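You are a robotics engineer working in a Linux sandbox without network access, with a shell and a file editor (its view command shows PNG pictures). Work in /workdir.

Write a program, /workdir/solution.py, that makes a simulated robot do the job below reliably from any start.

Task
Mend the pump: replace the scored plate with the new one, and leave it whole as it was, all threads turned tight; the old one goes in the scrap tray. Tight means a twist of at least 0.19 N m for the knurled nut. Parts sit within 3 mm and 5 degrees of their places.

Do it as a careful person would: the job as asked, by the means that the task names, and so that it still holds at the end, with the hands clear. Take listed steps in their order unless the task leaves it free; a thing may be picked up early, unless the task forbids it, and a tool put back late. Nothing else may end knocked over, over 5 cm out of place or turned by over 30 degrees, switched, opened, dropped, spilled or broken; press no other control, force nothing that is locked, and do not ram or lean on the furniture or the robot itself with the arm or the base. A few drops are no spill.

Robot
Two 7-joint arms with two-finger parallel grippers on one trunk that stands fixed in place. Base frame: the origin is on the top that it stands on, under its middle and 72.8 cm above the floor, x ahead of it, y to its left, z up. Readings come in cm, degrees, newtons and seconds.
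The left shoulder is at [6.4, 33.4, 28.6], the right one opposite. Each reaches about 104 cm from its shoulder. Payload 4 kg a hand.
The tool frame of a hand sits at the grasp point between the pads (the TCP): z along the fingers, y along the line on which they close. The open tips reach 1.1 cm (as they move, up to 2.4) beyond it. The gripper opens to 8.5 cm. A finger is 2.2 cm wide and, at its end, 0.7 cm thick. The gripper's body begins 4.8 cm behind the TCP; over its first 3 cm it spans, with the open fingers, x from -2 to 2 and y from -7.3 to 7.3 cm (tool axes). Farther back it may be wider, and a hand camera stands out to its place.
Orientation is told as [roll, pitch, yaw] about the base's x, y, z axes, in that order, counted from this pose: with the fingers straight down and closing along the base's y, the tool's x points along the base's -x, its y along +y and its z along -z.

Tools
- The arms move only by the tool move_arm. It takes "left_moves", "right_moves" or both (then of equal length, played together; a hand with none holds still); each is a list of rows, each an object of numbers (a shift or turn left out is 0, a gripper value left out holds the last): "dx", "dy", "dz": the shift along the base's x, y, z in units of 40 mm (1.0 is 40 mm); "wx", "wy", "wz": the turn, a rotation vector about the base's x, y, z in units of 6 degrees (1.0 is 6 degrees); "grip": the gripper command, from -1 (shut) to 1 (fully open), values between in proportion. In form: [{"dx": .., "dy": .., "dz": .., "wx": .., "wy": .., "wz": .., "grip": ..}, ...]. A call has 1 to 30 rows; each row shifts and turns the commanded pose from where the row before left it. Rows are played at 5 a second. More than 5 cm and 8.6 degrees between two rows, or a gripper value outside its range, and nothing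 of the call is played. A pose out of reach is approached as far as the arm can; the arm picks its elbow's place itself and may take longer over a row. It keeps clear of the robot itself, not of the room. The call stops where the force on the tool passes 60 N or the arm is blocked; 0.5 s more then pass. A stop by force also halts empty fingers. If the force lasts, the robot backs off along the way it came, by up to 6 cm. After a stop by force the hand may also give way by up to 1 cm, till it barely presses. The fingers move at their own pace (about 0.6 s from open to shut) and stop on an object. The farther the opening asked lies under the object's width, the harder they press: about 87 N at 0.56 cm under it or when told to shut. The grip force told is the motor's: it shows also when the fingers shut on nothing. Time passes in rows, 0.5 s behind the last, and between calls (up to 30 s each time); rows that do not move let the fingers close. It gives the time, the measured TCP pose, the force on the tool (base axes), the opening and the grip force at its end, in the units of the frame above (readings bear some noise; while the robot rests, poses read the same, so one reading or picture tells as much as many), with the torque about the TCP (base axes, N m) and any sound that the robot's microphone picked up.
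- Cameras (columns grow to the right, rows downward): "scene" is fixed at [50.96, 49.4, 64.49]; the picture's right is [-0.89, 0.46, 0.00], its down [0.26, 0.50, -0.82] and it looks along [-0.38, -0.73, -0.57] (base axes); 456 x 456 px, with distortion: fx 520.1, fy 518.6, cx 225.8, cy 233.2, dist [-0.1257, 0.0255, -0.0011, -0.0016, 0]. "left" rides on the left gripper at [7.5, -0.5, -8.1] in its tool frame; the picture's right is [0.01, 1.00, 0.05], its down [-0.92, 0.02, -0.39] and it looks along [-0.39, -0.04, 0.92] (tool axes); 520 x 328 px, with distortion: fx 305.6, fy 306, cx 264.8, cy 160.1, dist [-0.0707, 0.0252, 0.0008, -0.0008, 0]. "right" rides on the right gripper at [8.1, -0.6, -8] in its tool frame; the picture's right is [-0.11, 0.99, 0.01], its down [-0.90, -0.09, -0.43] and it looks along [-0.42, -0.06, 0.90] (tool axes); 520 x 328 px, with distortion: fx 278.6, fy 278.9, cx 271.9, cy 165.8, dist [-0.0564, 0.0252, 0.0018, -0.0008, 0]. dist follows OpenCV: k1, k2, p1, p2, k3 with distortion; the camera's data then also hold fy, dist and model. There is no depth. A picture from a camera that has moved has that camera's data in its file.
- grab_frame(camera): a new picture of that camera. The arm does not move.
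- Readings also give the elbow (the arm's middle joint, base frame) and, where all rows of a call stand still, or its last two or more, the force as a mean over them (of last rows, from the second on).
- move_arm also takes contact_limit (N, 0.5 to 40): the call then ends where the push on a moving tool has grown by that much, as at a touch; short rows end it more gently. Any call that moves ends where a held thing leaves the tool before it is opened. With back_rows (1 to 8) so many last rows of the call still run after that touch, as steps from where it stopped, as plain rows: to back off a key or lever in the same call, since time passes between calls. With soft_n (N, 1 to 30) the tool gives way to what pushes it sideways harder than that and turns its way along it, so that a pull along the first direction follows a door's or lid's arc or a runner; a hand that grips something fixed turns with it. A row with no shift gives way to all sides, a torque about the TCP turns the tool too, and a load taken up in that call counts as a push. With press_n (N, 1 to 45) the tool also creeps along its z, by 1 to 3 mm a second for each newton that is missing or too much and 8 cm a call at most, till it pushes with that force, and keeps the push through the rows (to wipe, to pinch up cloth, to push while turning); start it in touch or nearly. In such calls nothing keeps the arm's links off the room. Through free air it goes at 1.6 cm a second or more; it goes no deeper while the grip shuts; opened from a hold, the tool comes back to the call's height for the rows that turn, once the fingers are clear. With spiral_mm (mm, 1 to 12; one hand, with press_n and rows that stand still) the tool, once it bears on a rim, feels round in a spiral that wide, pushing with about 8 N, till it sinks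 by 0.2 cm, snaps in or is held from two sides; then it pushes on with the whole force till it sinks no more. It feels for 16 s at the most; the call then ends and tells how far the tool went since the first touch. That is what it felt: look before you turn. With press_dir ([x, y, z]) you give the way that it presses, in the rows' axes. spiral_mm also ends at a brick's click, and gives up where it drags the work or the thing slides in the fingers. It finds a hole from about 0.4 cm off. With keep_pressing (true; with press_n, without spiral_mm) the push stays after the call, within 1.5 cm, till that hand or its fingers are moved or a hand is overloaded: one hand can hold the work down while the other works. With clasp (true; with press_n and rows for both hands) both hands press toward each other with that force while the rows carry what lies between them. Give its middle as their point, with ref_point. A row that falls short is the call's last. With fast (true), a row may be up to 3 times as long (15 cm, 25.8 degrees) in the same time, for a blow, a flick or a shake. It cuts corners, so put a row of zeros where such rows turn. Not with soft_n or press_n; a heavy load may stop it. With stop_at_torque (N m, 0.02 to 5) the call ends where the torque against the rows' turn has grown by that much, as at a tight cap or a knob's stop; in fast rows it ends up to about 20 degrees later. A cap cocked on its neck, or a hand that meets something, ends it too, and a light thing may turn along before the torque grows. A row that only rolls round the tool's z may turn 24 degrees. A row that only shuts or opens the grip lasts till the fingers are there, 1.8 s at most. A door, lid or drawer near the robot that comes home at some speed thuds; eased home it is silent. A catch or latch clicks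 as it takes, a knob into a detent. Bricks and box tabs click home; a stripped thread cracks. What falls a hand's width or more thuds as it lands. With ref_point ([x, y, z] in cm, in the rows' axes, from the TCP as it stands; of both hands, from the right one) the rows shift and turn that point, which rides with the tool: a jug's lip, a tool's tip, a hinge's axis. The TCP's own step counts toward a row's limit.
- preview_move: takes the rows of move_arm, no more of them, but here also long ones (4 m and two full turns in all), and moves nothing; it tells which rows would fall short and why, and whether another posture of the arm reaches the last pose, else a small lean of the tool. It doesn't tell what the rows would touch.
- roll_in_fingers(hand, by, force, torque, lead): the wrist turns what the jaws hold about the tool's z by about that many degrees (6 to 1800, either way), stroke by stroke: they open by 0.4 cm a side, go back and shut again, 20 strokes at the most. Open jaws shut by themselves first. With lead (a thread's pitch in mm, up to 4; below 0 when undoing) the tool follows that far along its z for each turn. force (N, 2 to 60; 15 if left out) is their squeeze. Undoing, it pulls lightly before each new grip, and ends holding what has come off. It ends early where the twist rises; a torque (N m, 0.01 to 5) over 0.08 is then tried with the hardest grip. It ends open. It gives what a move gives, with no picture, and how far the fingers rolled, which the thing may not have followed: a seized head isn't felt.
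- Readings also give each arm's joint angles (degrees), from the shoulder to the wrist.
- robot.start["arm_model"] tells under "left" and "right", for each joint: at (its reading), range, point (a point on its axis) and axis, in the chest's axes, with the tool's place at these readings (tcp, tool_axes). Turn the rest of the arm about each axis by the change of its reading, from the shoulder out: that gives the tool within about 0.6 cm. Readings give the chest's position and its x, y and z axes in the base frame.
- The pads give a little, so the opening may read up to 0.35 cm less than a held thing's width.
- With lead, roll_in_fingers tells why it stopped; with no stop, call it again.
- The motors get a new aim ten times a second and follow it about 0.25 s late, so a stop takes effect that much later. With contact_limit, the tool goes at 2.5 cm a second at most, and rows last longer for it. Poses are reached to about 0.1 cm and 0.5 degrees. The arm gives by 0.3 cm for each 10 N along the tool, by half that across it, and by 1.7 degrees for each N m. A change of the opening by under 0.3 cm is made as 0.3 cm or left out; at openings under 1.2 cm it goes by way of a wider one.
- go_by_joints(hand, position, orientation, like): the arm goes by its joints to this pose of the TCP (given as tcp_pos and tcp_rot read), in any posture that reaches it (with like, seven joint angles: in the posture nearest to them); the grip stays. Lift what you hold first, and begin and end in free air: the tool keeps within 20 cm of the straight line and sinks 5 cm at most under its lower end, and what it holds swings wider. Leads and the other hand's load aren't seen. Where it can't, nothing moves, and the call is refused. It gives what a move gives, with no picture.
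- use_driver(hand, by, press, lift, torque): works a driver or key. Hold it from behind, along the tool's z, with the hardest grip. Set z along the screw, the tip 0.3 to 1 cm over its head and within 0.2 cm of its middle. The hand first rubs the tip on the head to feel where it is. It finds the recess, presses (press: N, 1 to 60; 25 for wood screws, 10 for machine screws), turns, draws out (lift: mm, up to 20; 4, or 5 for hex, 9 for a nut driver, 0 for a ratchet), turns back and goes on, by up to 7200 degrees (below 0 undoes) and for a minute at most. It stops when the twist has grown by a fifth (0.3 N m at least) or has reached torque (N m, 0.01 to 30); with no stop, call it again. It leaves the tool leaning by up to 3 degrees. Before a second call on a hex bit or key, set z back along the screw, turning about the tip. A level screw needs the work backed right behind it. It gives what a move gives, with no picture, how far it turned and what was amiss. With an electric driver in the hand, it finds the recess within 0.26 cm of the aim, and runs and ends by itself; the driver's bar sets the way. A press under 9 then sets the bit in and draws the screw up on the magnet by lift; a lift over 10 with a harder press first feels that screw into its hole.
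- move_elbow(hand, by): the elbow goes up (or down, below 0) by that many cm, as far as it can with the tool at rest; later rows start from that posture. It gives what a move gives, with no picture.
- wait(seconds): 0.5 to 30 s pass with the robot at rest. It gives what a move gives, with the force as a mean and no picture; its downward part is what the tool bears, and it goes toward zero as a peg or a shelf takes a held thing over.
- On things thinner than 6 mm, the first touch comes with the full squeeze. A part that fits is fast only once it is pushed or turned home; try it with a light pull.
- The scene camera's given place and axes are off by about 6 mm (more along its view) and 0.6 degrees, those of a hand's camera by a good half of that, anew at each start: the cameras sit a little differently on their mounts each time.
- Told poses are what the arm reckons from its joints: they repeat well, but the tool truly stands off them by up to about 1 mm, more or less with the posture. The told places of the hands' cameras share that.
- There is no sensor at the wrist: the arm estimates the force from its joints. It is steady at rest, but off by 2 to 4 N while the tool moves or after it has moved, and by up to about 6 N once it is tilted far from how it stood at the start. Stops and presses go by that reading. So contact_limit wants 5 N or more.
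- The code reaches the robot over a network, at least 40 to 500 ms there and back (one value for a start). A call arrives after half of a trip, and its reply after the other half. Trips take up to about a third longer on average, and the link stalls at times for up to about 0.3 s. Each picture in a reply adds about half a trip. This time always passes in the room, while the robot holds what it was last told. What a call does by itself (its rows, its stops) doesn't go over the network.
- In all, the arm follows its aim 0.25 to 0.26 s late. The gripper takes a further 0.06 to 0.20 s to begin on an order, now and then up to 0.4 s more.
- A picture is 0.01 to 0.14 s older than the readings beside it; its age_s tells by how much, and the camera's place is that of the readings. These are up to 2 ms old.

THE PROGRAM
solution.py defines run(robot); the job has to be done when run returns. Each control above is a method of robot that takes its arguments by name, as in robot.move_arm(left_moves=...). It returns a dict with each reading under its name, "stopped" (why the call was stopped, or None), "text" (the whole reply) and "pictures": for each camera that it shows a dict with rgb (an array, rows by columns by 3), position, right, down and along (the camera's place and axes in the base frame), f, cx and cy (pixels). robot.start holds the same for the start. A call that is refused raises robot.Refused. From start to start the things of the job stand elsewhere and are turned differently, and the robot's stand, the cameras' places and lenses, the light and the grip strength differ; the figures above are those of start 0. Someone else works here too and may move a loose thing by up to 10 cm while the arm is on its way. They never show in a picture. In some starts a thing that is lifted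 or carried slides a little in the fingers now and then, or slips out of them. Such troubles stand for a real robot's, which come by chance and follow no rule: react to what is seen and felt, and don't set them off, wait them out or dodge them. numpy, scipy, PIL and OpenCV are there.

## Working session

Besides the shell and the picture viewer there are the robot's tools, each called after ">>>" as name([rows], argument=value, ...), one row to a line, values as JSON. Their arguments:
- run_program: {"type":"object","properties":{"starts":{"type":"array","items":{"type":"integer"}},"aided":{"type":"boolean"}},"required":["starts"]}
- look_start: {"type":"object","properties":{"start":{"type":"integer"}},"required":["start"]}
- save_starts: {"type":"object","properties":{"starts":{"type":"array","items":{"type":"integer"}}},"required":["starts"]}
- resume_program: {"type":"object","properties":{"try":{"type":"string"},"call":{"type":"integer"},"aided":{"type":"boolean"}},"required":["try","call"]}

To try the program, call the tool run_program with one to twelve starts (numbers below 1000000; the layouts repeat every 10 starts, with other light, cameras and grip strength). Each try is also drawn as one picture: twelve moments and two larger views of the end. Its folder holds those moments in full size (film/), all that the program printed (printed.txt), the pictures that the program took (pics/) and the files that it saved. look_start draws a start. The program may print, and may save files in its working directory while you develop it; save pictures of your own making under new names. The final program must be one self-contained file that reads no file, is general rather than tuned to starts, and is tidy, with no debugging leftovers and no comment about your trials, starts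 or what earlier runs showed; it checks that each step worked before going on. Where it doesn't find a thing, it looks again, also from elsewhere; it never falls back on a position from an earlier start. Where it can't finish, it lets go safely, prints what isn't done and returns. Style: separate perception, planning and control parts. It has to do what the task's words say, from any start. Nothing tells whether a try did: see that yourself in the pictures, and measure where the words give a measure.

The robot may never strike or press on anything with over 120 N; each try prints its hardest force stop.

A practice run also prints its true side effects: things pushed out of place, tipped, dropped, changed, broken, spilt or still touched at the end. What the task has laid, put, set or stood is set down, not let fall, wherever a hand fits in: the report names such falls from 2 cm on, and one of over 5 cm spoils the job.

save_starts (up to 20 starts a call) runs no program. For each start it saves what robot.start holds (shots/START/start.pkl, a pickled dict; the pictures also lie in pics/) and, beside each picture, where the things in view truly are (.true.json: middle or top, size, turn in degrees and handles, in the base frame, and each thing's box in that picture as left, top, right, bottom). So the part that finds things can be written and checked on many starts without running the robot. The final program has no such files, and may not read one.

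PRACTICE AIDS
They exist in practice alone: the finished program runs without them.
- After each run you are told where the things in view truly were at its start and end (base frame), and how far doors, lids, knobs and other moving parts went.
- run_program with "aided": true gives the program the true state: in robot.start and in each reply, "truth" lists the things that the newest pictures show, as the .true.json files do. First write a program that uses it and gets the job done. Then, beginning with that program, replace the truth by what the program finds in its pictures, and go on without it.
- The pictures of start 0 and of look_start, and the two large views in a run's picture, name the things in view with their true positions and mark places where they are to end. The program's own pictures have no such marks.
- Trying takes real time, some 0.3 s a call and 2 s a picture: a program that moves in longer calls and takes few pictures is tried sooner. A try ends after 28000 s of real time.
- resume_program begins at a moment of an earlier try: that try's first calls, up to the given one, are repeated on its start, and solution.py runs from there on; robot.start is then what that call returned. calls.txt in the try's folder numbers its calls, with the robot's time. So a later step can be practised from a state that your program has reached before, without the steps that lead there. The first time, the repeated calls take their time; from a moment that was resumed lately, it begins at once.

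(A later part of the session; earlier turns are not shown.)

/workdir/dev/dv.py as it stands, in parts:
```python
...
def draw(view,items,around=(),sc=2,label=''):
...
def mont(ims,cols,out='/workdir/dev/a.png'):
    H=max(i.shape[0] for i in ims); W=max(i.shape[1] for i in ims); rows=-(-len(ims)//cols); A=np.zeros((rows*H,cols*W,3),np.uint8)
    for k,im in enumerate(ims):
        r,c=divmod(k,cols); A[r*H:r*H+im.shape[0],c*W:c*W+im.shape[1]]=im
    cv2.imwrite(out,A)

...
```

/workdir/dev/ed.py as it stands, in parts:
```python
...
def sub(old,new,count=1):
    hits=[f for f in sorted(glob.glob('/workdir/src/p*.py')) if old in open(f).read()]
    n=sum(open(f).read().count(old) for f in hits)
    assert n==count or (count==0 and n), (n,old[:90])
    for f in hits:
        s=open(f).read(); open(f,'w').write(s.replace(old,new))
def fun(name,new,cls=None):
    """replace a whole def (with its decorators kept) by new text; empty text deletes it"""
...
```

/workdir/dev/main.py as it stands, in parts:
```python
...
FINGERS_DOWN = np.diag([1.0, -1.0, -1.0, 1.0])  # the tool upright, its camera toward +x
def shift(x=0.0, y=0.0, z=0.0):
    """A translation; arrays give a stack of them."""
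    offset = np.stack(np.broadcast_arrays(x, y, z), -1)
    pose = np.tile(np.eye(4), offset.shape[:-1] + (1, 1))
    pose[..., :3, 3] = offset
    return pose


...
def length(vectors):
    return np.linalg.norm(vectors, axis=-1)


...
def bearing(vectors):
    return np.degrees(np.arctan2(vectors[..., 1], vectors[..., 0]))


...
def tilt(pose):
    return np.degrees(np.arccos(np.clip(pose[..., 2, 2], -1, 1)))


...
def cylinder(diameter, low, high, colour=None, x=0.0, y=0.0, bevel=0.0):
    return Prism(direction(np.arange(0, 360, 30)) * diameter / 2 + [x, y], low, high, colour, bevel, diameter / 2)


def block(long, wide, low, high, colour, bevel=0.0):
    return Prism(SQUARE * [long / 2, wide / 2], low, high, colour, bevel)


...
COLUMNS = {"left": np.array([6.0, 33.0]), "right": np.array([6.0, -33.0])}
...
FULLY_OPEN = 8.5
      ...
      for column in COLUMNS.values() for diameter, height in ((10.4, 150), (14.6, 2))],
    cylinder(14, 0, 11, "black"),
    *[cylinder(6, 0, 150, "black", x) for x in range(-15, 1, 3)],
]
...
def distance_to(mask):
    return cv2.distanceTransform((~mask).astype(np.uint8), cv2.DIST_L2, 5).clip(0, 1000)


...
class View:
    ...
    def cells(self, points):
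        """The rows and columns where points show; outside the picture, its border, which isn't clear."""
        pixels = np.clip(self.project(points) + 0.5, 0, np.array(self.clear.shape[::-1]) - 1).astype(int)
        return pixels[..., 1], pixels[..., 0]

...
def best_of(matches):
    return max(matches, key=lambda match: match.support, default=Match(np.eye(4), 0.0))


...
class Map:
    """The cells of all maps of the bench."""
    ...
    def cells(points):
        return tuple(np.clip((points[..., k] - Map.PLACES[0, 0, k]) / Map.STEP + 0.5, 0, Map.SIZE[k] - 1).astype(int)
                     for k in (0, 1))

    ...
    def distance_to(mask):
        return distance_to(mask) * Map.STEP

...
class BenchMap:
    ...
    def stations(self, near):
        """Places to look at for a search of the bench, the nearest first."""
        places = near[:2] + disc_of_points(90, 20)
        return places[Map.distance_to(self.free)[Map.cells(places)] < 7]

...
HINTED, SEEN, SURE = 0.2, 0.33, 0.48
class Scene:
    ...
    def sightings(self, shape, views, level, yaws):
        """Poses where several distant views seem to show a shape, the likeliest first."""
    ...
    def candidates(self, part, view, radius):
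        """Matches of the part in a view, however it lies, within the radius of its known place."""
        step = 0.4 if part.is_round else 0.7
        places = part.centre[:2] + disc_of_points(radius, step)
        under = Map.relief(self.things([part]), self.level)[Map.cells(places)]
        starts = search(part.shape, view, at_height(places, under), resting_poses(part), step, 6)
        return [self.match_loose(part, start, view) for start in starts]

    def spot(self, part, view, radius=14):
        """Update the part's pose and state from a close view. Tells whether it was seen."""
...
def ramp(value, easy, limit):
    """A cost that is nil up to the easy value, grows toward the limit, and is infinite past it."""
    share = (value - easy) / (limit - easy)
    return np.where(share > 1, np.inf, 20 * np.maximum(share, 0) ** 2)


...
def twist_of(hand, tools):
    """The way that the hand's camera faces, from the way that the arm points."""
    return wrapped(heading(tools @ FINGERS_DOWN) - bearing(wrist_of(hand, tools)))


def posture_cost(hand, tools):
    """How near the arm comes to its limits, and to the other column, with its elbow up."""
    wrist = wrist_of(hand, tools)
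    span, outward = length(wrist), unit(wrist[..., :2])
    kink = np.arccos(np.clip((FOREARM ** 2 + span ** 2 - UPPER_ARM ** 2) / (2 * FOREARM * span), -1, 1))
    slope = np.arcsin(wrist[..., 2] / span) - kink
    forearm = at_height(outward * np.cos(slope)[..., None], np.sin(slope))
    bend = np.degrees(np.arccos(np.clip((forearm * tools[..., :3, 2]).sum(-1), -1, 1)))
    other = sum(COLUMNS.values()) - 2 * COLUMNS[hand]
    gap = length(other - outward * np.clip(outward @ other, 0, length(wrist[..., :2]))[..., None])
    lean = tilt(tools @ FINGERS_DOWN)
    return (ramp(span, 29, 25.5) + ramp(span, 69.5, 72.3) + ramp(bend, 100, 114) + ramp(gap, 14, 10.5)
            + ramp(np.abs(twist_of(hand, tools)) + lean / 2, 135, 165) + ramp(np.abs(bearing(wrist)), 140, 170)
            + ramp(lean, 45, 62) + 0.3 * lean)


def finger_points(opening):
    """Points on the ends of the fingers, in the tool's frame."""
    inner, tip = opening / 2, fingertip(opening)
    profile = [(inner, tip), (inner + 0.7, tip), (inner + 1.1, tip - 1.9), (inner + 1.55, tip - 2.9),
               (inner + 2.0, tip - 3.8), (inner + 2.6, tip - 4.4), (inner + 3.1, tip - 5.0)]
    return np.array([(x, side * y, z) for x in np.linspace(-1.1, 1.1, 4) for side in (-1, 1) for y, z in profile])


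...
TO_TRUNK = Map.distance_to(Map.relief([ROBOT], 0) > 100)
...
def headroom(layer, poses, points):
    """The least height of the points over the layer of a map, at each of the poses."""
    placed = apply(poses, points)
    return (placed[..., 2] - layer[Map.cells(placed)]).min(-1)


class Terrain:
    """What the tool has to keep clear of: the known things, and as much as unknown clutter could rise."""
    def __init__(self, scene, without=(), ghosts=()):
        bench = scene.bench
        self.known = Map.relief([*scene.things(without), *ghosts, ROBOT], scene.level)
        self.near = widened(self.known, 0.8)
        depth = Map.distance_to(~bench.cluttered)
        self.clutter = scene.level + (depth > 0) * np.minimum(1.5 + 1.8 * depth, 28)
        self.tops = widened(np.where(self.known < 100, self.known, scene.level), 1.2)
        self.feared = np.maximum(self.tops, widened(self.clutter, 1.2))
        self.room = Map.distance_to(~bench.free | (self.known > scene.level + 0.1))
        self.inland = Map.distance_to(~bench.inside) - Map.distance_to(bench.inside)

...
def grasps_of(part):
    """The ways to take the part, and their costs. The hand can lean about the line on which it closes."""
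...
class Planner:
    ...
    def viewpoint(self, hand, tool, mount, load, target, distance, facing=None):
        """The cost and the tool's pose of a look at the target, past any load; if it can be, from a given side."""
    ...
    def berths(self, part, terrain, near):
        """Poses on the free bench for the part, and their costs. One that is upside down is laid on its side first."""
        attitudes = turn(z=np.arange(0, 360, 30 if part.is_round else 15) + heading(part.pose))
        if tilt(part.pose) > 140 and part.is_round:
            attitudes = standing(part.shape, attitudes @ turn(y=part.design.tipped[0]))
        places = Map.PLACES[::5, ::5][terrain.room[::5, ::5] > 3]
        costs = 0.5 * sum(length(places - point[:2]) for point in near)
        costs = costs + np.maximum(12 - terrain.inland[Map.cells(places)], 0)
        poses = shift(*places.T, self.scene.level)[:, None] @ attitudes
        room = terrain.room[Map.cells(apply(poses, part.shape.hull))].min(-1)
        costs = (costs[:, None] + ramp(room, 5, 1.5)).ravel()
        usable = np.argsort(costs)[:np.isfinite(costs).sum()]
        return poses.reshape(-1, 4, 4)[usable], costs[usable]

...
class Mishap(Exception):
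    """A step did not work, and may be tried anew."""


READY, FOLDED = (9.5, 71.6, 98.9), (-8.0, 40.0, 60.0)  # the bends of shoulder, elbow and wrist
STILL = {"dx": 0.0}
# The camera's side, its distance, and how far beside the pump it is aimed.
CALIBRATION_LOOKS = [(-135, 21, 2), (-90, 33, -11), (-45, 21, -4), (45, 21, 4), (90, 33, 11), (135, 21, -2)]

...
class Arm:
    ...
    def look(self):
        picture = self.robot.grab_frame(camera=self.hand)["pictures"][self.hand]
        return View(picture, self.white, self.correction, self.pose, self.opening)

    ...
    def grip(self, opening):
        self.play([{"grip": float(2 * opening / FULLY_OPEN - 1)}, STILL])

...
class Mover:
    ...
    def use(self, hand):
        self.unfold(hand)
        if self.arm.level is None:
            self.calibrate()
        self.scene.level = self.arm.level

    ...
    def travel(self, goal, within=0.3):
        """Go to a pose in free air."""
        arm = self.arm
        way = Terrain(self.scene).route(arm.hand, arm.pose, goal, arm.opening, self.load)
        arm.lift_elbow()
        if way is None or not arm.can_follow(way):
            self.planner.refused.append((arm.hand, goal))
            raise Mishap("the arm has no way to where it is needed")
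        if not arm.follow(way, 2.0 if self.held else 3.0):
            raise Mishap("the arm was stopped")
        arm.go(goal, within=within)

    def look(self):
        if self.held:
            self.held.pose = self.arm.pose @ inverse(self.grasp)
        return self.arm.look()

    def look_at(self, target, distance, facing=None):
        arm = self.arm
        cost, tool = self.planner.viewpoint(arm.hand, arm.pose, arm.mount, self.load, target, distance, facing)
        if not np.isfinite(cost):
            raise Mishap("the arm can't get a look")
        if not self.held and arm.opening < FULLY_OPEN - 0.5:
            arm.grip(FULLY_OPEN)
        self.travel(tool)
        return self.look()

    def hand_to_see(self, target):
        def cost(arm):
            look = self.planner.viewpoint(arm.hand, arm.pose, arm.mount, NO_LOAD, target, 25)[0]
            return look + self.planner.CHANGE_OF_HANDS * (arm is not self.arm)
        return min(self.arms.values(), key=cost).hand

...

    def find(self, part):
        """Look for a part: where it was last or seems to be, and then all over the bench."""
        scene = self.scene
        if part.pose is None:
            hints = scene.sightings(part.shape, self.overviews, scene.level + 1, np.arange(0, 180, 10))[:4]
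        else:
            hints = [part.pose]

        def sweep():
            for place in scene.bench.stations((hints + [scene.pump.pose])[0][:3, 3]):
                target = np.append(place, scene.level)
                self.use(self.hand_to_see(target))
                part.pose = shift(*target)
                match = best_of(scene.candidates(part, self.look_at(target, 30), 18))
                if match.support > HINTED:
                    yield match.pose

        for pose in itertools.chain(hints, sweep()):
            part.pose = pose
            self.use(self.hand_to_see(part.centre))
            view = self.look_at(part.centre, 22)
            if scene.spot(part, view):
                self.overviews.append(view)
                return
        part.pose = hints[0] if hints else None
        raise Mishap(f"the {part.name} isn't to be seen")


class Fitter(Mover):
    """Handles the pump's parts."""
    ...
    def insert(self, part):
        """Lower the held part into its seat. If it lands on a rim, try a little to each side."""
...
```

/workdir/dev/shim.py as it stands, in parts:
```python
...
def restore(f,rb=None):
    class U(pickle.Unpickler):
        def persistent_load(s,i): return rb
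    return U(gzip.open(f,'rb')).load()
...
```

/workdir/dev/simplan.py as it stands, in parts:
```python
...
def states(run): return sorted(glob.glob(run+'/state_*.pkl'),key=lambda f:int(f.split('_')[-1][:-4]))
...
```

```bash
cd /workdir && cat src/p2_see.py; cat dev/shim.py dev/dv.py dev/ed.py dev/build.py
```

```text
# ======================================================================================
# Perception
# ======================================================================================

# Ranges of hue, saturation and brightness, with the bench's grey as white.
COLOURS = {
    "green": ((120, 190), (0.17, 1.0), (0.2, 9)),
    "red": ((-35, 15), (0.45, 1.0), (0.2, 9)),
    "orange": ((10, 34), (0.5, 1.0), (0.7, 9)),
    "brass": ((20, 62), (0.25, 1.0), (0.5, 9)),
    "brown": ((8, 45), (0.25, 1.0), (0.1, 1.5)),
    "black": ((-60, 300), (0.0, 1.0), (0.0, 0.6)),
    "grey": ((-60, 300), (0.0, 0.22), (0.35, 9)),
    "glare": ((-60, 300), (0.0, 0.25), (1.35, 9)),
}
SLANTS = 8  # classes of edge direction


def distance_to(mask):
    return cv2.distanceTransform((~mask).astype(np.uint8), cv2.DIST_L2, 5).clip(0, 1000)


def large_patches(mask, least):
    labels = ndimage.label(mask, np.ones((3, 3)))[0]
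    return mask & (np.bincount(labels.ravel()) >= least)[labels]


def slant_class(angles):
    return np.round(angles * SLANTS / 180).astype(int) % SLANTS


class View:
    """One picture with its camera. A hand's view also knows what its fingers cover."""

    def __init__(self, picture, white=None, correction=np.eye(4), tool=None, opening=0.0):
        self.picture, self.white = picture, white
        axes = np.column_stack([picture[key] for key in ("right", "down", "along")])
        self.told_pose = frame(axes, picture["position"])
        self.pose = self.told_pose @ correction
        self.clear = np.zeros(picture["rgb"].shape[:2], np.uint8)
        self.clear[3:-3, 3:-3] = 1
        if tool is not None:
            for piece in finger_pieces(opening):
                self.blot(self.clear, apply(tool, piece), 9)

    def blot(self, mask, corners, border):
        """Clear the mask where a convex body shows."""
        outline = cv2.convexHull(self.project(corners).astype(np.int32))
        cv2.fillConvexPoly(mask, outline, 0)
        cv2.polylines(mask, [outline], True, 0, border)

    @property
    def eye(self):
        return self.pose[:3, 3]

    def eye_in(self, pose):
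        return (self.eye - pose[:3, 3]) @ pose[:3, :3]

    @cached_property
    def image(self):
        return ((self.picture["rgb"] + 1.0) / self.white).astype(np.float32)

    @cached_property
    def gradients(self):
        """The three channels' gradients along the columns, and along the rows."""
        fine, coarse = (cv2.GaussianBlur(self.image, (0, 0), blur) for blur in (0.6, 6))
        return [cv2.Sobel(fine, -1, dx, 1 - dx) / (8 * coarse + 2) for dx in (1, 0)]

    @cached_property
    def grain(self):
        """The gradient below which nothing counts as an edge."""
        return max(0.012, 3.0 * np.median(length(self.gradients[0][::3, ::3])))

    @cached_property
    def colours(self):
        hue, saturation, value = cv2.split(cv2.cvtColor(cv2.blur(self.image, (3, 3)), cv2.COLOR_RGB2HSV))
        channels = (hue + 60) % 360 - 60, saturation, value
        masks = {name: np.all([(low <= c) & (c <= high) for c, (low, high) in zip(channels, ranges)], 0)
                 for name, ranges in COLOURS.items()}
        return {**masks, "brass": masks["brass"] + 0.4 * masks["glare"]}

    @cached_property
    def to_edges(self):
        """For each class of slant, every pixel's distance to the nearest edge of that class."""
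        gx, gy = self.gradients
        edges = cv2.Canny(*[(100 * g / self.grain).astype(np.int16) for g in (gx, gy)], 55, 110, L2gradient=True)
        slants = slant_class(np.degrees(np.arctan2(2 * (gx * gy).sum(2), (gx * gx - gy * gy).sum(2))) / 2)
        return np.array([distance_to((edges > 0) & (slants == k) & (self.clear > 0)) for k in range(SLANTS)])

    @cached_property
    def plain(self):
        """Where the picture is as grey and smooth as the bare bench, specks aside."""
        fine, coarse = (cv2.GaussianBlur(np.log(self.image + 0.1), (0, 0), blur) for blur in (1.3, 4.2))
        roughness = np.hypot(*(length(cv2.Sobel(fine - coarse, -1, dx, 1 - dx)) / 8 for dx in (1, 0)))
        rough = large_patches(roughness > max(0.006, 3.8 * np.percentile(roughness, 30)), 150)
        return self.colours["grey"] & ~rough

    def project(self, points, pose=None):
        pose = self.pose if pose is None else pose
        seen = (points - pose[:3, 3]) @ pose[:3, :3]
        depth = np.maximum(seen[..., 2], 1e-3)
        x, y = np.clip(seen[..., 0] / depth, -2, 2), np.clip(seen[..., 1] / depth, -2, 2)
        k1, k2, p1, p2, k3 = self.picture.get("dist", np.zeros(5))
        r2 = np.minimum(x * x + y * y, 2.5)
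        radial = 1 + r2 * (k1 + r2 * (k2 + r2 * k3))
        x, y = (x * radial + 2 * p1 * x * y + p2 * (r2 + 2 * x * x),
                y * radial + 2 * p2 * x * y + p1 * (r2 + 2 * y * y))
        return np.stack([x * self.picture["f"] + self.picture["cx"],
                         y * self.picture.get("fy", self.picture["f"]) + self.picture["cy"]], -1)

    def cells(self, points):
        """The rows and columns where points show; outside the picture, its border, which isn't clear."""
        pixels = np.clip(self.project(points) + 0.5, 0, np.array(self.clear.shape[::-1]) - 1).astype(int)
        return pixels[..., 1], pixels[..., 0]

    def sees(self, points, things=()):
        """Which points are in the picture, and behind neither the fingers nor one of the things."""
        shown = self.clear[self.cells(points)] > 0
        for thing in things:
            shown[shown] = ~thing.shape.hides(apply(inverse(thing.pose), points[shown]), self.eye_in(thing.pose))
        return shown

    def edges_of(self, shape, pose, around=()):
        """The shape's edges that show here, as pairs of close points in the shape's frame."""
        edges = shape.edges_from(self.eye_in(pose))
        return edges[self.sees(apply(pose, edges[:, 0]), around)]

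    def edge_offsets(self, pixel_pairs, reach):
        """How far beside each expected edge the likeliest edge of the picture lies; NaN where there is none."""
        if not len(pixel_pairs):
            return np.zeros(0)
        pixels, normals = pixel_pairs[:, 0], normals_of(pixel_pairs)
        steps = np.arange(-reach - 0.5, reach + 0.6, 0.5)
        at = (pixels[:, None] + normals[:, None] * steps[:, None]).astype(np.float32)
        gx, gy = (cv2.remap(gradient, at, None, cv2.INTER_CUBIC) for gradient in self.gradients)
        nx, ny = normals.T[:, :, None, None]
        across, along = length(gx * nx + gy * ny), length(gy * nx - gx * ny)
        before, here, after = across[:, :-2], across[:, 1:-1], across[:, 2:]
        peak = (here >= before) & (here > after) & (here > self.grain) & (here > 1.7 * along[:, 1:-1])
        merit = peak * np.sqrt(np.minimum(here, 8 * self.grain)) * np.exp(-(steps[1:-1] / reach) ** 2)
        best = np.arange(len(pixels)), merit.argmax(1)
        bend = np.maximum(2 * here[best] - before[best] - after[best], 1e-9)
        return np.where(peak[best], steps[1:-1][best[1]] + 0.25 * (after[best] - before[best]) / bend, np.nan)

    def colour_share(self, shape, pose, around=()):
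        """How much of the shape shows its colour here, and at how many points that was tried."""
        points = apply(pose, shape.patches_from(self.eye_in(pose)))
        matches = self.colours[shape.colour][self.cells(points[self.sees(points, around)])]
        return matches.sum(), len(matches)


def white_of(views):
    """The colour that one camera gives to the grey of the bench, which the robot stands on."""
    ahead = at_height(lattice(np.arange(8.0, 25, 2), np.arange(-45.0, 46, 2)), 0.0).reshape(-1, 3)
    pixels = np.vstack([view.picture["rgb"][view.cells(ahead[view.sees(ahead)])] for view in views]
                       + [views[0].picture["rgb"][30::60, 30::60].reshape(-1, 3)]) + 1.0
    pixels = pixels[pixels.min(1) > 0.6 * pixels.max(1)]
    return np.median(pixels / pixels.mean(1, keepdims=True), 0) * np.median(pixels.mean(1))


def normals_of(pixel_pairs):
    return unit(pixel_pairs[:, 1] - pixel_pairs[:, 0])[:, ::-1] * [1, -1]


@dataclass
class Match:
    """A pose for a shape, and the share of its edges and colour that the pictures bear out."""
    pose: np.ndarray
    support: float


def best_of(matches):
    return max(matches, key=lambda match: match.support, default=Match(np.eye(4), 0.0))


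def edge_support(hits, normals):
    """The share of edges that were found. Edges that run only one way don't make a good match."""
    weights = (normals @ direction(np.arange(0, 180, 15)).T) ** 2
    return np.sqrt(hits.sum() / (len(hits) + 12) * (hits @ weights / (weights.sum(0) + 4)).min())


def fit(shape, pose, views, spread, around=(), reach=5, pivot=None):
    """Lay the shape's edges on the pictures' edges, from as far as the reach, in pixels.

    The spread tells how far the pose may be off along and about the pivot's axes.
    """
    pivot = pose @ shift(*shape.middle) if pivot is None else pivot
    offset = inverse(pivot) @ pose
    basis = np.diag(np.array(spread, float))[np.array(spread) > 0]
    state = np.zeros(len(basis))

    def posed(values):
        return nudged(pivot, values @ basis) @ offset

    for reaches in ((reach, 0.7 * reach, 3), (2, 1.5)):
        edges = [view.edges_of(shape, posed(state), around) for view in views]
        for span in reaches:
            trials = [posed(values) for values in (state, *(state + 0.01 * np.eye(len(basis))))]
            pixels = [view.project(apply(np.array(trials)[:, None], e)) for view, e in zip(views, edges)]
            gaps = np.concatenate([view.edge_offsets(p[0], span) for view, p in zip(views, pixels)])
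            pixels = np.concatenate(pixels, 1)
            slopes = 100 * np.einsum("knd,nd->nk", pixels[1:, :, 0] - pixels[0, :, 0], normals_of(pixels[0]))
            found, gaps = np.isfinite(gaps), np.nan_to_num(gaps)
            step = np.zeros(len(basis))
            for width in (1.0, 0.6, 0.4, 0.4):
                weighted = slopes.T * found / (1 + ((gaps - slopes @ step) / (width * span)) ** 2) ** 2
                step = np.linalg.solve(weighted @ slopes + span ** 2 * np.eye(len(basis)),
                                       weighted @ gaps - span ** 2 * state)
            state = state + step
    borne_out = edge_support(found * np.exp(-((gaps - slopes @ step) / 1.2) ** 2), normals_of(pixels[0]))
    coloured, tried = np.sum([view.colour_share(shape, posed(state), around) for view in views], 0)
    return Match(posed(state), borne_out * min(1.0, 0.4 + 1.2 * (coloured + 0.5) / (tried + 1)))


def likeness(shape, view, poses, typical, blur):
    """How well each of many poses, all much like the typical one, lays the shape on like edges and on its colour."""
    edges, patches = shape.sketch_from(view.eye_in(typical))
    slants = slant_class(bearing(normals_of(view.project(apply(typical, edges)))))
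    cells = view.cells(apply(poses, edges[:, 0]))
    blur = max(1.5, blur * view.picture["f"] / length(typical[:3, 3] - view.eye))
    alike, across = (np.exp(-(view.to_edges[((slants + k) % SLANTS, *cells)] / blur) ** 2) for k in (0, SLANTS // 2))
    coloured = view.colours[shape.colour][view.cells(apply(poses, patches))]
    return np.where(view.clear[cells], alike - 0.5 * across, 0.1).mean(1) * (0.3 + coloured.sum(1) / (len(patches) + 1))


def improved(match, shape, view, spread, around=()):
    """Get a match out of a near miss: narrow a cloud of poses down to the likeliest, and fit anew from there."""
    chance = np.random.default_rng(0)
    pivot = match.pose @ shift(*shape.middle)
    spread = np.array(spread, float)
    rivals = [match]
    for _ in range(3):
        middle, deviations = 0.7 * spread * chance.standard_normal(6), np.diag(spread)
        for blur in np.geomspace(0.6, 0.1, 12):
            changes = np.vstack([middle, middle + chance.standard_normal((150, len(deviations))) @ deviations])
            poses = nudged(pivot, changes.T) @ shift(*-shape.middle)
            best = np.argsort(-likeness(shape, view, poses, poses[0], blur))[:16]
            deviations = np.vstack([(changes[best] - middle) / 4, 0.2 * blur * np.diag(spread)])
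            middle = changes[best].mean(0)
        rivals.append(fit(shape, poses[best[0]], [view], spread, around))
    best = best_of(rivals)
    return improved(best, shape, view, spread, around) if best.support > match.support + 0.03 else best


def search(shape, view, places, attitudes, step, count=4):
    """The likeliest poses of a shape in a view, of all the attitudes at all the places."""
    pixels_per_cm = view.picture["f"] / length(places - view.eye)
    middles = view.cells(places + UP * min(shape.height, shape.radius) / 2)
    near = (0.5 * shape.radius + step) * pixels_per_cm
    to_colour = distance_to(view.colours[shape.colour] > 0)
    places = places[(view.clear[middles] > 0) & (to_colour[middles] < near) & (view.to_edges.min(0)[middles] < near)]
    tiles = np.floor(places / [8, 8, 3])
    found = []
    for tile in np.unique(tiles, axis=0):
        group = places[(tiles == tile).all(1)]
        for attitude in attitudes:
            poses = shift(*group.T) @ attitude
            scores = likeness(shape, view, poses, shift(*group.mean(0)) @ attitude, 0.8 * step)
            found.append((scores.max(), poses[scores.argmax()]))
    poses = []
    for _, pose in sorted(found, key=lambda item: -item[0]):
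        if len(poses) < count and all(np.any(np.array(difference(pose, other)) > (2, 35)) for other in poses):
            poses.append(pose)
    return poses


"""dev harness: wraps the program with logging"""
import sys, os, time, json, pickle, traceback, importlib.util, functools
import numpy as np, cv2
np.set_printoptions(precision=2,suppress=True,linewidth=200)
NAMES={'cover':'pump cover','coupling':'shaft coupling','first nut':'knurled nut','second nut':'knurled nut','pump':'pump base'}
def load():
    src=open('/workdir/dev/main.py').read(); open('prog.py','w').write(src)
    spec=importlib.util.spec_from_file_location('main','prog.py'); M=importlib.util.module_from_spec(spec); sys.modules['main']=M; spec.loader.exec_module(M); return M
class Stop(BaseException): pass
class R:
    """logging robot"""
    def __init__(s,robot): s.r=robot; s.start=robot.start; s.Refused=robot.Refused; s.t=robot.start.get('time',0); s.n=0; s.truth=[]; s.f=None; s.t0=time.time()
    def __getattr__(s,name):
        if name.startswith('__'): raise AttributeError(name)
        def call(**kw):
            s.n+=1
            try: r=getattr(s.r,name)(**kw)
            except s.Refused as e: print('      REFUSED',name,str(kw)[:200],e); raise
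            s.t=r.get('time',s.t)
            if name=='grab_frame':
                s.f=sorted((a for a in os.listdir('pics') if a.endswith('png')),key=lambda a:int(a.split('_')[0]))[-1]; s.truth=r.get('truth') or []
                if s.truth: json.dump(s.truth,open('pics/'+s.f[:-4]+'.true.json','w'))
            elif name=='preview_move':
                if 'fall short' in r['text']: print('      PREVIEW',r['text'][:400])
            else:
                h=kw.get('hand') or ('left' if 'left_moves' in kw else 'right' if 'right_moves' in kw else getattr(s,'_h','left')); h=h if isinstance(h,str) else 'left'; s._h=h
                rows=kw.get(h+'_moves',[]); o={k:v for k,v in kw.items() if not k.endswith('moves') and k not in('hand','position','orientation','like')}
                x=[k for k in r if 'reach' in k]
                print(f"      #{s.n} {s.t:.1f} {h[0]} {name if not rows else len(rows)} {o or ''}",np.array(r[h+'_tcp_pos']),np.array(r[h+'_tcp_rot']),'F',np.array(r[h+'_ft_force']).round(),'Mz',r[h+'_moment'][2],'w',r[h+'_grip_width'],r[h+'_gripper_force'],'q',np.round(r[h+'_joint angles']).astype(int),('STOP '+r['stopped'][:60]) if r['stopped'] else '',('HEARD '+str(r['heard'])) if r.get('heard') else '',x or '')
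            r.pop('truth',None)
            return r
        return call
def P(M,p): return f"({p[0,3]:.2f},{p[1,3]:.2f},{p[2,3]:.2f} h{M.heading(p):.1f} t{M.tilt(p):.1f})" if p is not None else 'None'
def instrument(M,rb,dump=True):
    def err(th):
        ts=[t for t in rb.truth if t['name']==NAMES.get(th.name,th.name) and 'centre' in t]
        if not ts or th.pose is None: return ''
        t=min(ts,key=lambda t:np.linalg.norm(t['centre']-th.centre)); per=getattr(getattr(th,'design',None),'period',360)
        return f"ERR {th.centre-t['centre']} yaw {(M.heading(th.pose)-t['yaw']+per/2)%per-per/2:.1f} truetilt {t.get('tilt')}"
    def wrap(cls,name,after=None,before=None):
        f=getattr(cls,name)
        @functools.wraps(f)
        def g(*a,**k):
            if before: before(*a,**k)
            t=time.process_time(); r=f(*a,**k)
            if after: after(r,time.process_time()-t,*a,**k)
            return r
        setattr(cls,name,g)
    sup=[]
    wrap(M,'fit',after=lambda r,t,*a,**k:sup.append(r.support))
    def S():
        o=f"{sup[0]:.2f}/{max(sup):.2f}/{sup[-1]:.2f}x{len(sup)}" if sup else '-'; sup.clear(); return o
    def nm(a): return a.name if hasattr(a,'name') else f"Move({a.cost:.0f},{a.hand},{a.place},{P(M,a.goal)})" if isinstance(a,M.Move) else P(M,a) if getattr(a,'shape',0)==(4,4) else '' if isinstance(a,M.View) else getattr(a,'__name__',None) or str(np.round(a,2) if isinstance(a,(float,np.ndarray)) else a)
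    def keep(sc,v,th):
        with open('seen.pkl','ab') as f: pickle.dump((rb.f,th.name,th.pose,sc.scale,[(t.name,t.pose,getattr(t,'state','')) for t in sc.things()+sc.parts_that_are('held')]),f)
    for n in ('spot','spot_held'):
        wrap(M.Scene,n,before=lambda *a,**k:sup.clear(),after=lambda r,t,sc,part,v,*a,n=n,**k:(print('   ',rb.f,n,part.name,r,S(),part.state,P(M,part.pose),f"rise {sc.rise_of(part):.2f}" if part.state=='seated' else '',err(part),f"{t:.1f}s"),keep(sc,v,part)))
    for n in ('spot_pump','shows_pump','pump_stands_flat'):
        wrap(M.Scene,n,before=lambda *a,**k:sup.clear(),after=lambda r,t,sc,v,n=n:(print('   ',rb.f,n,r,S(),P(M,sc.pump.pose),err(sc.pump),f"{t:.1f}s"),keep(sc,v,sc.pump)))
    wrap(M.Scene,'match_pump',after=lambda r,t,sc,*a:print('   ',rb.f,'match_pump',f"{r.support:.2f}",P(M,r.pose),f"{t:.1f}s"))
    wrap(M.Scene,'spot_tray',after=lambda r,t,sc,*a:print('   ',rb.f,'tray',r,P(M,sc.tray.pose),r and sc.tray.shape.corners.max(0)*2,[x for x in rb.truth if 'tray' in x['name']]))
    wrap(M.Scene,'sightings',after=lambda r,t,*a:print('    sightings',[P(M,p) for p in r],f"{t:.1f}s"))
    wrap(M,'calibrate',after=lambda r,t,*a:print('    calib',r[0][:3,3],M.rotation_between(np.eye(4),r[0]),P(M,r[1]),r[2]))
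    for n in ('move','station','slide'):
        if n!='slide': wrap(M.Planner,n,after=lambda r,t,pl,*a,n=n,**k:print('    plan',n,*[nm(x) for x in a[:2]],nm(r),f"{t:.1f}s"))
    def look(r,t,arm):
        pickle.dump((arm.white,arm.correction,arm.pose,arm.opening),open('pics/'+rb.f[:-4]+'.pk','wb'))
    wrap(M.Arm,'look',after=look)
    for cls,ns in ((M.Mover,'calibrate find find_pump find_tray look_at'),(M.Fitter,'pick put insert close_on slide_pump unscrew screw_down tighten comes_off')):
        for n in ns.split():
            if hasattr(cls,n): wrap(cls,n,before=lambda s,*a,n=n,**k:print(' ',n,*[nm(x) for x in a]))
    def step(s,f,*a):
        if dump: save(s,rb,f'state_{rb.n}.pkl')
        print(f"STEP #{rb.n} t={rb.t:.0f} real={time.time()-rb.t0:.0f}",nm(f),*[nm(x) for x in a])
        if rb.until and rb.until in ' '.join([nm(f),*[nm(x) for x in a]]): raise Stop()
    wrap(M.Fitter,'attempt',before=step)
    def mis(s,msg):
        Exception.__init__(s,msg); print(f'MISHAP #{rb.n}',msg); rb.mishaps+=1
        if rb.mishaps>rb.most: raise Stop()
    M.Mishap.__init__=mis
    M.View.__getstate__=lambda v:{k:x for k,x in v.__dict__.items() if k in('picture','white','told_pose','pose','clear')}
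    M.Shape.__reduce__=lambda s:(M.Shape,(s.prisms,))
    M.Design.__reduce__=lambda d:(design,([k for k,v in M.DESIGNS.items() if v is d][0],))
def design(k): return sys.modules['main'].DESIGNS[k]
import gzip
class Pk(pickle.Pickler):
    def persistent_id(s,o): return 'robot' if isinstance(o,R) else None
def save(rep,rb,f):
    ov=rep.overviews
    if rep.station is not None: rep.overviews=[]
    with gzip.open(f,'wb',1) as o: Pk(o).dump(rep)
    rep.overviews=ov
def restore(f,rb=None):
    class U(pickle.Unpickler):
        def persistent_load(s,i): return rb
    return U(gzip.open(f,'rb')).load()
def run(robot,until=None,most=12,resume=None,first=None):
    out=sys.stdout; sys.stdout=open('log.txt','w',buffering=1)
    M=load(); rb=R(robot); rb.until=until; rb.mishaps=0; rb.most=most; instrument(M,rb)
    try:
        if resume:
            rep=restore(resume,rb); rb.n=int(resume.split('_')[-1][:-4]); M.Repair.__init__=lambda s,r:s.__dict__.update(rep.__dict__)
            steps=M.Repair.steps
            M.Repair.steps=lambda s:(lambda L:L[[first in w[0] for w in L].index(True):])(steps(s))
        M.run(rb)
    except Stop: print('STOPPED BY HARNESS')
    except Exception: traceback.print_exc(file=sys.stdout)
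    print(f'END t={rb.t:.0f} real={time.time()-rb.t0:.0f}'); sys.stdout=out
import sys; sys.path.insert(0,'/workdir/dev')
import build, main as M, numpy as np, cv2, json, glob, time, os
from main import *
from types import SimpleNamespace as NS
np.set_printoptions(precision=3,suppress=True,linewidth=170)
def pic(f):
    c=json.load(open(f[:-4]+'.json')); c['rgb']=cv2.imread(f)[...,::-1].copy(); return c
def truth(f):
    try: return json.load(open(f[:-4]+'.true.json')) or []
    except FileNotFoundError: return []
def tpose(t,h=None):
    return shift(*t['centre'][:2],t['centre'][2]-(h or t['size'][2])/2)@turn(z=t['yaw'])
def draw(view,items,around=(),sc=2,label=''):
    im=cv2.resize(view.picture['rgb'][...,::-1],None,fx=sc,fy=sc,interpolation=cv2.INTER_CUBIC).copy()
    cs,_=cv2.findContours(view.clear,cv2.RETR_LIST,cv2.CHAIN_APPROX_SIMPLE); cv2.drawContours(im,[(c*sc).astype(np.int32) for c in cs],-1,(255,128,0),1)
    for shape,pose in items:
        e=view.edges_of(shape,pose,[t for t in around if t.shape is not shape])
        if not len(e): continue
        p=view.project(apply(pose,e)); o=view.edge_offsets(p,1.5)
        for (u,v),d in zip(p[:,0],o): cv2.circle(im,(int((u+.5)*sc*16-8),int((v+.5)*sc*16-8)),12,(0,255,0) if abs(d)<0.8 else (0,0,255),-1,cv2.LINE_AA,4)
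    cv2.putText(im,label,(3,16),0,0.6,(0,255,255),1); return im
def crop(im,view,shape,pose,sc=2,size=480):
    p=view.project(apply(pose,shape.corners))*sc; c=(p.min(0)+p.max(0))/2; r=int(min(400,(p.max(0)-p.min(0)).max()/2*1.2+5))
    return cv2.resize(cv2.getRectSubPix(im,(2*r,2*r),tuple(map(float,np.clip(c,0,np.array(im.shape[1::-1])-1)))),(size,size),interpolation=cv2.INTER_AREA)
def mont(ims,cols,out='/workdir/dev/a.png'):
    H=max(i.shape[0] for i in ims); W=max(i.shape[1] for i in ims); rows=-(-len(ims)//cols); A=np.zeros((rows*H,cols*W,3),np.uint8)
    for k,im in enumerate(ims):
        r,c=divmod(k,cols); A[r*H:r*H+im.shape[0],c*W:c*W+im.shape[1]]=im
    cv2.imwrite(out,A)

import pickle
def Rof(rpy): return Rotation.from_euler('xyz',rpy,degrees=True).as_matrix()@np.diag([-1.,1,-1])
def load(run,opening=8.5,start=None):
    """views of an old run; the camera's place in the tool comes from the start's readings"""
    fs=sorted(glob.glob(run+'/pics/*.png')); out=[]
    st=pickle.load(open(f'shots/{start}/start.pkl','rb')) if start is not None else None
    for cam in ('left','right','scene'):
        ps=[(f,pic(f)) for f in fs if cam in f.split('/')[-1]]
        if not ps: continue
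        W=white_of([p for f,p in ps])
        if cam!='scene':
            if st: X=inverse(View(st['pictures'][cam],W).pose)@frame(Rof(st[cam+'_tcp_rot']),st[cam+'_tcp_pos'])
            else: c=View(ps[0][1],W).pose; X=inverse(c)@frame(Rof([0,0,0]),c[:3,3]+[8,0,-8.3])
        for f,p in ps:
            v=View(p,W) if cam=='scene' else View(p,W,tool=View(p,W).pose@X,opening=opening); v.f=f; v.cam=cam; out.append(v)
    return sorted(out,key=lambda v:v.f)

import shim
def view(run,f):
    if isinstance(f,int): f=glob.glob(f'{run}/pics/{f:03d}_*.png')[0]
    elif '/' not in f: f=f'{run}/pics/{f}'
    if os.path.exists(f[:-4]+'.pk'):
        w,c,t,o=pickle.load(open(f[:-4]+'.pk','rb'))
        if w is None:
            cam=f[:-4].split('_')[-1]; w=white_of([View(pic(g),None,c,*pickle.load(open(g[:-4]+'.pk','rb'))[2:]) for g in sorted(glob.glob(f'{run}/pics/*_{cam}.png')) if os.path.exists(g[:-4]+'.pk')][:4])
        v=View(pic(f),w,c,t,o); v.tool=t
    else: v=View(pic(f)); v.white=white_of([v])
    v.f=f; return v
def seen(run):
    out=[]
    with open(run+'/seen.pkl','rb') as f:
        while True:
            try: out.append(pickle.load(f))
            except EOFError: return out
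def T(f,name): return [t for t in truth(f) if t['name']==name and 'centre' in t]
import glob
def sub(old,new,count=1):
    hits=[f for f in sorted(glob.glob('/workdir/src/p*.py')) if old in open(f).read()]
    n=sum(open(f).read().count(old) for f in hits)
    assert n==count or (count==0 and n), (n,old[:90])
    for f in hits:
        s=open(f).read(); open(f,'w').write(s.replace(old,new))
def fun(name,new,cls=None):
    """replace a whole def (with its decorators kept) by new text; empty text deletes it"""
    import ast
    for f in sorted(glob.glob('/workdir/src/p*.py')):
        s=open(f).read(); t=ast.parse(s)
        for top in t.body:
            nodes=[top] if cls is None else top.body if isinstance(top,ast.ClassDef) and top.name==cls else []
            for n in nodes:
                if isinstance(n,(ast.FunctionDef,ast.ClassDef)) and n.name==name:
                    L=s.split('\n'); a,b=n.lineno-1,n.end_lineno
                    if not new:
                        a-=len(n.decorator_list)
                        while L[a-1]=='': a-=1
                    L[a:b]=new.strip('\n').split('\n') if new else []; open(f,'w').write('\n'.join(L)); return
    raise KeyError(name)
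import glob,os,sys,importlib
def build():
    s=''.join(open(f).read() for f in sorted(glob.glob('/workdir/src/p*.py'))).rstrip()+'\n'
    if not os.path.exists('/workdir/dev/main.py') or open('/workdir/dev/main.py').read()!=s: open('/workdir/dev/main.py','w').write(s)
build()
```

```bash
cd /workdir && grep -n -B4 -A3 "MISHAP" runs/016_start0/log.txt | cut -c1-260 | head -40; grep -n "PREVIEW" runs/016_start*/log.txt | cut -c1-420 | head; cat dev/simplan.py
```

```text
59-    calib [ 0.1  -0.05  0.27] [ 0.1  -0.26  0.44] (20.11,-22.84,-0.79 h94.1 t0.0) 1.0491232629453413
60-  find_tray
61-    077_left.png tray True (3.95,-57.39,-0.79 h59.3 t0.0) [19.49 11.95  6.8 ] [{'name': 'scrap tray', 'top': [3.7, -57.5, -0.5], 'size': [19.4, 11.6], 'yaw': 59.0}, {'name': 'scrap tray', 'centre': [3.7, -57.5, 0.8], 'size': [20.0, 12.3, 3.3], 'yaw': 59.0, 
62-  look_at [  3.95 -57.39   2.61] 32
63:MISHAP #62 the arm has no way to where it is needed
64-    plan station Move(0,left,None,(20.11,-22.84,-0.79 h94.1 t0.0)) 0.0s
65-  find_tray
66-      #64 170.4 l 16  [33.43  6.74 42.03] [  0.2   0.2 136.5] F [-1. -2. -2.] Mz -0.02 w 8.52 0.0 q [48  9  6 76 -1 95  1]   
import sys; sys.path.insert(0,'/workdir/dev')
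from dv import *
def states(run): return sorted(glob.glob(run+'/state_*.pkl'),key=lambda f:int(f.split('_')[-1][:-4]))
def mapimg(sc,ways=(),label=''):
    t=Terrain(sc); im=np.zeros(Map.SIZE+(3,),np.uint8); im[sc.bench.inside]=(90,60,60); im[sc.bench.free]=(170,170,170)
    c=t.clutter>sc.level; im[c]=np.clip(im[c]*0.6+(t.clutter[c]-sc.level)[:,None]*[0,0,5],0,255)
    k=t.known>sc.level+0.05; im[k]=np.clip([0,90,0]+(t.known[k]-sc.level)[:,None]*[0,18,10],0,255)
    for w,h in ways: cv2.polylines(im,[np.stack(Map.cells(w[:,:3,3])[::-1],-1).astype(np.int32)],False,(255,0,0) if h=='left' else (255,0,255),1)
    im=np.ascontiguousarray(im[10:310,60:520][::-1,::-1]); cv2.putText(im,label,(3,16),0,0.6,(0,255,255),1); return im
def simulate(rep,verbose=True):
    sc,pl=rep.scene,rep.planner; pl.reserved={}; pl.refused=[]; t0=time.time()
    st=pl.station(); out=[f"station {st.cost:.0f} {st.hand} d={np.round(difference(st.goal,sc.pump.pose),1) if st.hand else ''}"]
    if st.hand: sc.stand_pump(st.goal)
    hand=st.hand or 'left'; ways=[]; tool=None; img=None; ok=True
    pl.reserve_all(hand) if hasattr(pl,'reserve_all') else [pl.reserve(sc.parts[n],p,hand) for n,p in (("scored plate", "tray"), ("new plate", "seat"),("gear case", "bench"), ("seal plate", "bench"), ("cover", "bench"))]
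    for n,place in [(n,'bench') for n in STRIP_ORDER]+[('scored plate','tray')]+[(n,'seat') for n in ['new plate',*STRIP_ORDER[::-1]]]:
        p=sc.parts[n]; o=n.split()[0][:4]+':'
        if place=='seat': pl.reserved.clear()
        for k in range(3):
            m=pl.move(p,place,hand)
            if not np.isfinite(m.cost): o+='INF'; ok=False; break
            a=Terrain(sc).above(shift(z=3.5)@p.pose@m.grasp,p.width+2,NO_LOAD,False)
            if tool is not None and m.hand==hand and Terrain(sc).route(hand,tool,a,p.width+2,NO_LOAD) is None: o+='NOWAY0'; ok=False
            hand=m.hand; p.state='held'; load=apply(inverse(m.grasp),p.shape.hull); a=Terrain(sc).above(p.pose@m.grasp,p.width,load,False); l0=tilt(a@FINGERS_DOWN); p.pose=a@inverse(m.grasp)
            m2=pl.move(p,place,hand,m.grasp)
            if not np.isfinite(m2.cost): o+='INF2'; ok=False; break
            T_=Terrain(sc); b=T_.above(m2.goal@m.grasp,p.width,load,False); w=T_.route(hand,a,b,p.width,load)
            if w is None: o+='NOWAY'; ok=False
            elif place!='seat' or n=='new plate': ways.append((w,hand))
            l1=tilt(b@FINGERS_DOWN); o+=f"{hand[0]}{m.cost:.0f}"+(f"({l0:.0f},{l1:.0f})" if max(l0,l1)>1 else '')+(f"^{w[:,2,3].max():.0f}" if w is not None and w[:,2,3].max()>17 else '')
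            p.pose=m2.goal; p.state='seated' if m2.place=='seat' else 'loose'; tool=Terrain(sc).above(shift(z=3.5)@m2.goal@m.grasp,p.width+2,NO_LOAD,False)
            if m2.place==place: break
            o+='>'
        pl.reserved.pop(p,None); out.append(o)
        if n=='new plate': img=mapimg(sc,ways)
    if verbose: print(' '.join(out),f'{time.time()-t0:.0f}s')
    return ok,img
if __name__=='__main__':
    ims=[]
    for s in sys.argv[2:]:
        rep=shim.restore(states(f'runs/{sys.argv[1]}_start{s}')[2]); print(s,end=' ')
        ok,im=simulate(rep); cv2.putText(im,s,(3,16),0,0.6,(0,255,255),1); ims.append(im)
    mont(ims,4 if len(ims)>6 else 3)
```

```bash
cd /workdir && cat > /tmp/e1.py <<'EOF'
import sys; sys.path.insert(0,'/workdir/dev')
from ed import *
sub('''    cylinder(14, 0, 11, "black"),
''','''    cylinder(11.4, 0, 8, "black"),
    block(5, 20, 0, 11.5, "black"),
''')
sub('''    other = sum(COLUMNS.values()) - 2 * COLUMNS[hand]
    gap = length(other - outward * np.clip(outward @ other, 0, length(wrist[..., :2]))[..., None])
    lean = tilt(tools @ FINGERS_DOWN)
    return (ramp(span, 29, 25.5) + ramp(span, 69.5, 72.3) + ramp(bend, 100, 114) + ramp(gap, 14, 10.5)
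            + ramp(np.abs(twist_of(hand, tools)) + lean / 2, 135, 165) + ramp(np.abs(bearing(wrist)), 140, 170)
            + ramp(lean, 45, 62) + 0.3 * lean)''','''    to_pole, to_column = (length(place - outward * np.clip(outward @ place, 0, length(wrist[..., :2]))[..., None])
                          for place in (-COLUMNS[hand], sum(COLUMNS.values()) - 2 * COLUMNS[hand]))
    lean = tilt(tools @ FINGERS_DOWN)
    return (ramp(span, 29, 25.5) + ramp(span, 69.5, 72.3) + ramp(bend, 100, 114)
            + ramp(np.abs(twist_of(hand, tools)) + lean / 2, 135, 165) + ramp(np.abs(bearing(wrist)), 140, 170)
            + ramp(to_pole, 9, 5.5) + ramp(to_column, 14, 10.5) + ramp(lean, 45, 62) + 0.3 * lean)''')
sub('"""How near the arm comes to its limits, and to the other column, with its elbow up."""','"""How near the arm comes to its limits, and to the trunk, with its elbow up."""')
sub('''        depth = Map.distance_to(~bench.cluttered)
        self.clutter = scene.level + (depth > 0) * np.minimum(1.5 + 1.8 * depth, 28)''','''        depth = Map.distance_to(ndimage.binary_opening(~bench.cluttered, np.ones((5, 5))))
        self.clutter = scene.level + (depth > 0) * np.minimum(1.5 + 1.8 * depth, 28)''')
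sub('''        costs = costs + np.maximum(12 - terrain.inland[Map.cells(places)], 0)
''','''        costs += sum(np.maximum(12 - layer[Map.cells(places)], 0) for layer in (terrain.inland, TO_TRUNK))
        costs += 2 * np.maximum(COLUMNS["left"][0] - places[:, 0], 0)
''')
sub('''    """A step did not work, and may be tried anew."""

''','''    """A step did not work, and may be tried anew."""


class OutOfReach(Mishap):
    """The arm has no way to a pose, and stays in free air."""

''')
sub('''            raise Mishap("the arm has no way to where it is needed")''','''            raise OutOfReach("the arm has no way to where it is needed")''')
fun('look_at','''
    def look_at(self, target, distance, facing=None):
        arm = self.arm
        for _ in range(5):
            cost, tool = self.planner.viewpoint(arm.hand, arm.pose, arm.mount, self.load, target, distance, facing)
            if not np.isfinite(cost):
                break
            with contextlib.suppress(OutOfReach):
                self.travel(tool)
                if not self.held and arm.opening < FULLY_OPEN - 0.5:
                    arm.grip(FULLY_OPEN)
                return self.look()
        raise OutOfReach("the arm can't get a look")
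''','Mover')
fun('find','''
    def find(self, part):
        """Look for a part: where it was last or seems to be, and then all over the bench."""
        scene = self.scene
        if part.pose is None:
            hints = scene.sightings(part.shape, self.overviews, scene.level + 1, np.arange(0, 180, 10))[:4]
        else:
            hints = [part.pose]
        for pose in itertools.chain(hints, self.sweep(part, (hints + [scene.pump.pose])[0][:3, 3])):
            guess = replace(part, pose=pose)
            with contextlib.suppress(OutOfReach):
                self.use(self.hand_to_see(guess.centre))
                view = self.look_at(guess.centre, 22)
                if scene.spot(guess, view):
                    part.pose, part.state = guess.pose, guess.state
                    self.overviews.append(view)
                    return
        raise Mishap(f"the {part.name} isn't to be seen")

    def sweep(self, part, near):
        """Look over the bench, outward from a point. Yields the poses where the part seems to be."""
        for place in self.scene.bench.stations(near):
            guess = replace(part, pose=shift(*place, self.scene.level))
            with contextlib.suppress(OutOfReach):
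                self.use(self.hand_to_see(guess.centre))
                match = best_of(self.scene.candidates(guess, self.look_at(guess.centre, 30), 18))
                if match.support > HINTED:
                    yield match.pose
''','Mover')
EOF
python /tmp/e1.py && python dev/build.py && timeout 560 python dev/simplan.py 016 0 1 2 13 4 5 7 8 9
```

```text
0 station 0 left d=[0. 0.] coup:l12 firs:l11 seco:l13 cove:l22 seal:l16 idle:l14 driv:l18 gear:l16 scor:r68(20,20) new:r43(20,20) gear:l25 driv:l2 idle:l0 seal:l4 cove:l0 seco:l0 firs:l0 coup:l0 5s
1 station 0 left d=[0. 0.] coup:l10 firs:l15 seco:l15 cove:l29 seal:l13 idle:l18 driv:l20 gear:l10 scor:l0 new:l26(23,10) gear:l0 driv:l0 idle:l0 seal:l0 cove:l4 seco:l0 firs:l0 coup:l0 5s
2 station 30 left d=[4.7 0. ] coup:l10 firs:l12 seco:l9 cove:l22 seal:l19 idle:l18 driv:l21 gear:l14 scor:l0 new:l86(28,35) gear:l0 driv:l0 idle:l0 seal:l0 cove:l4 seco:l0 firs:l0 coup:l0 7s
13 station 38 right d=[9.1 0. ] coup:r18 firs:r19 seco:r19 cove:r29(5,5) seal:r21 idle:r24^17 driv:r26 gear:r14 scor:l75(25,25) new:r47(10,10) gear:r0 driv:r0 idle:r0^17 seal:r0 cove:r8(5,5) seco:r0 firs:r0 coup:r0 9s
4 station 0 left d=[0. 0.] coup:l14 firs:l14 seco:l17 cove:l52(5,5) seal:l29 idle:l24 driv:l22 gear:l17 scor:l13(5,5) new:r52(7,10) gear:r14(10,10) driv:r21(15,15) idle:r15 seal:l29 cove:l13(5,5) seco:l0 firs:l0 coup:l0 5s
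5 station 2 left d=[0. 0.] coup:l20 firs:l25 seco:l23 cove:l38(10,10) seal:l19 idle:l22 driv:l25 gear:l19 scor:l13(10,10) new:l58(19,20) gear:l0 driv:l0 idle:l0 seal:l0 cove:l15(10,10) seco:l0 firs:l0 coup:l2 5s
7 station 23 left d=[1.5 0. ] coup:l15 firs:l17 seco:l22 cove:l28 seal:l18 idle:l20 driv:l23 gear:l20 scor:l30(20,20) new:l7(24,0) gear:l0 driv:l5 idle:l0 seal:l0 cove:l0 seco:l6 firs:l4 coup:l0 5s
8 station 0 left d=[0. 0.] coup:l12 firs:l12 seco:l13 cove:l28 seal:l19 idle:l18 driv:l20 gear:l17 scor:r60(25,25) new:INF gear:l25 driv:l3 idle:l0 seal:l0 cove:l5 seco:l0 firs:l0 coup:l0 5s
9 station 0 right d=[0. 0.] coup:r9 firs:r11 seco:r12 cove:r29 seal:r19 idle:r12 driv:r17 gear:r8 scor:r0 new:l33(8,0) gear:l0 driv:l0 idle:r25 seal:r1 cove:r2 seco:r0 firs:r0 coup:r0 6s
```

```bash
cd /workdir && cat > /tmp/t1.py <<'EOF'
import sys; sys.path.insert(0,'/workdir/dev')
from simplan import *
rep=shim.restore(states('runs/016_start8')[2]); sc=rep.scene; p=sc.parts['new plate']; print(shim.P(M,p.pose),sc.level)
t=Terrain(sc,[p]); g,c=grasps_of(p)
for hand in COLUMNS:
    tools=p.pose@g; pc=posture_cost(hand,tools); hf=headroom(t.known,tools,finger_points(p.width+.9)); hh=headroom(t.near,tools,HAND_POINTS)
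    for i in np.argsort(c+np.minimum(pc,500)-30*np.minimum(hh,1))[:8]: print(hand,g[i,:3,3],tilt(tools[i]@FINGERS_DOWN).round(),pc[i].round(),hf[i].round(2),hh[i].round(2))
vs=rep.overviews
ims=[draw(v,[(ROBOT.shape,ROBOT.pose),(p.shape,p.pose)]) for v in (vs[-1],vs[0])]
mont(ims,2)
EOF
python /tmp/t1.py
```

```text
(10.73,3.85,-0.29 h98.9 t4.4) -0.5510967704928529
left [-3.15  0.    2.39] 39.0 12.0 -3.7 -1.44
left [-4.46  0.    2.39] 15.0 4.0 -3.23 -1.27
left [-4.61  0.    2.42] 20.0 6.0 -3.0 -1.18
left [-4.76  0.    2.44] 25.0 7.0 0.3 -1.15
left [-4.9   0.    2.44] 29.0 9.0 0.29 -1.18
left [-5.03  0.    2.43] 34.0 10.0 0.28 -1.27
left [-5.15  0.    2.39] 39.0 12.0 0.27 -1.41
left [-3.03  0.    2.43] 34.0 10.0 -3.53 -3.54
right [-0.46  0.    2.39] 15.0 4.0 -4.19 -4.82
right [-2.16  0.    2.26] 6.0 2.0 -3.98 -5.13
right [-0.61  0.    2.42] 20.0 18.0 -4.3 -4.74
right [-2.    0.    2.17] 4.0 2.0 -4.05 -5.39
right [2.   0.   2.17] 4.0 5.0 0.2 -5.44
right [2.16 0.   2.26] 7.0 8.0 0.2 -5.55
right [0.46 0.   2.39] 16.0 14.0 -3.65 -5.9
right [2.31 0.   2.33] 12.0 12.0 0.2 -5.72Traceback (most recent call last):
  File "/tmp/t1.py", line 9, in <module>
    ims=[draw(v,[(ROBOT.shape,ROBOT.pose),(p.shape,p.pose)]) for v in (vs[-1],vs[0])]
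                                                                       ~~^^^^
IndexError: list index out of range
```

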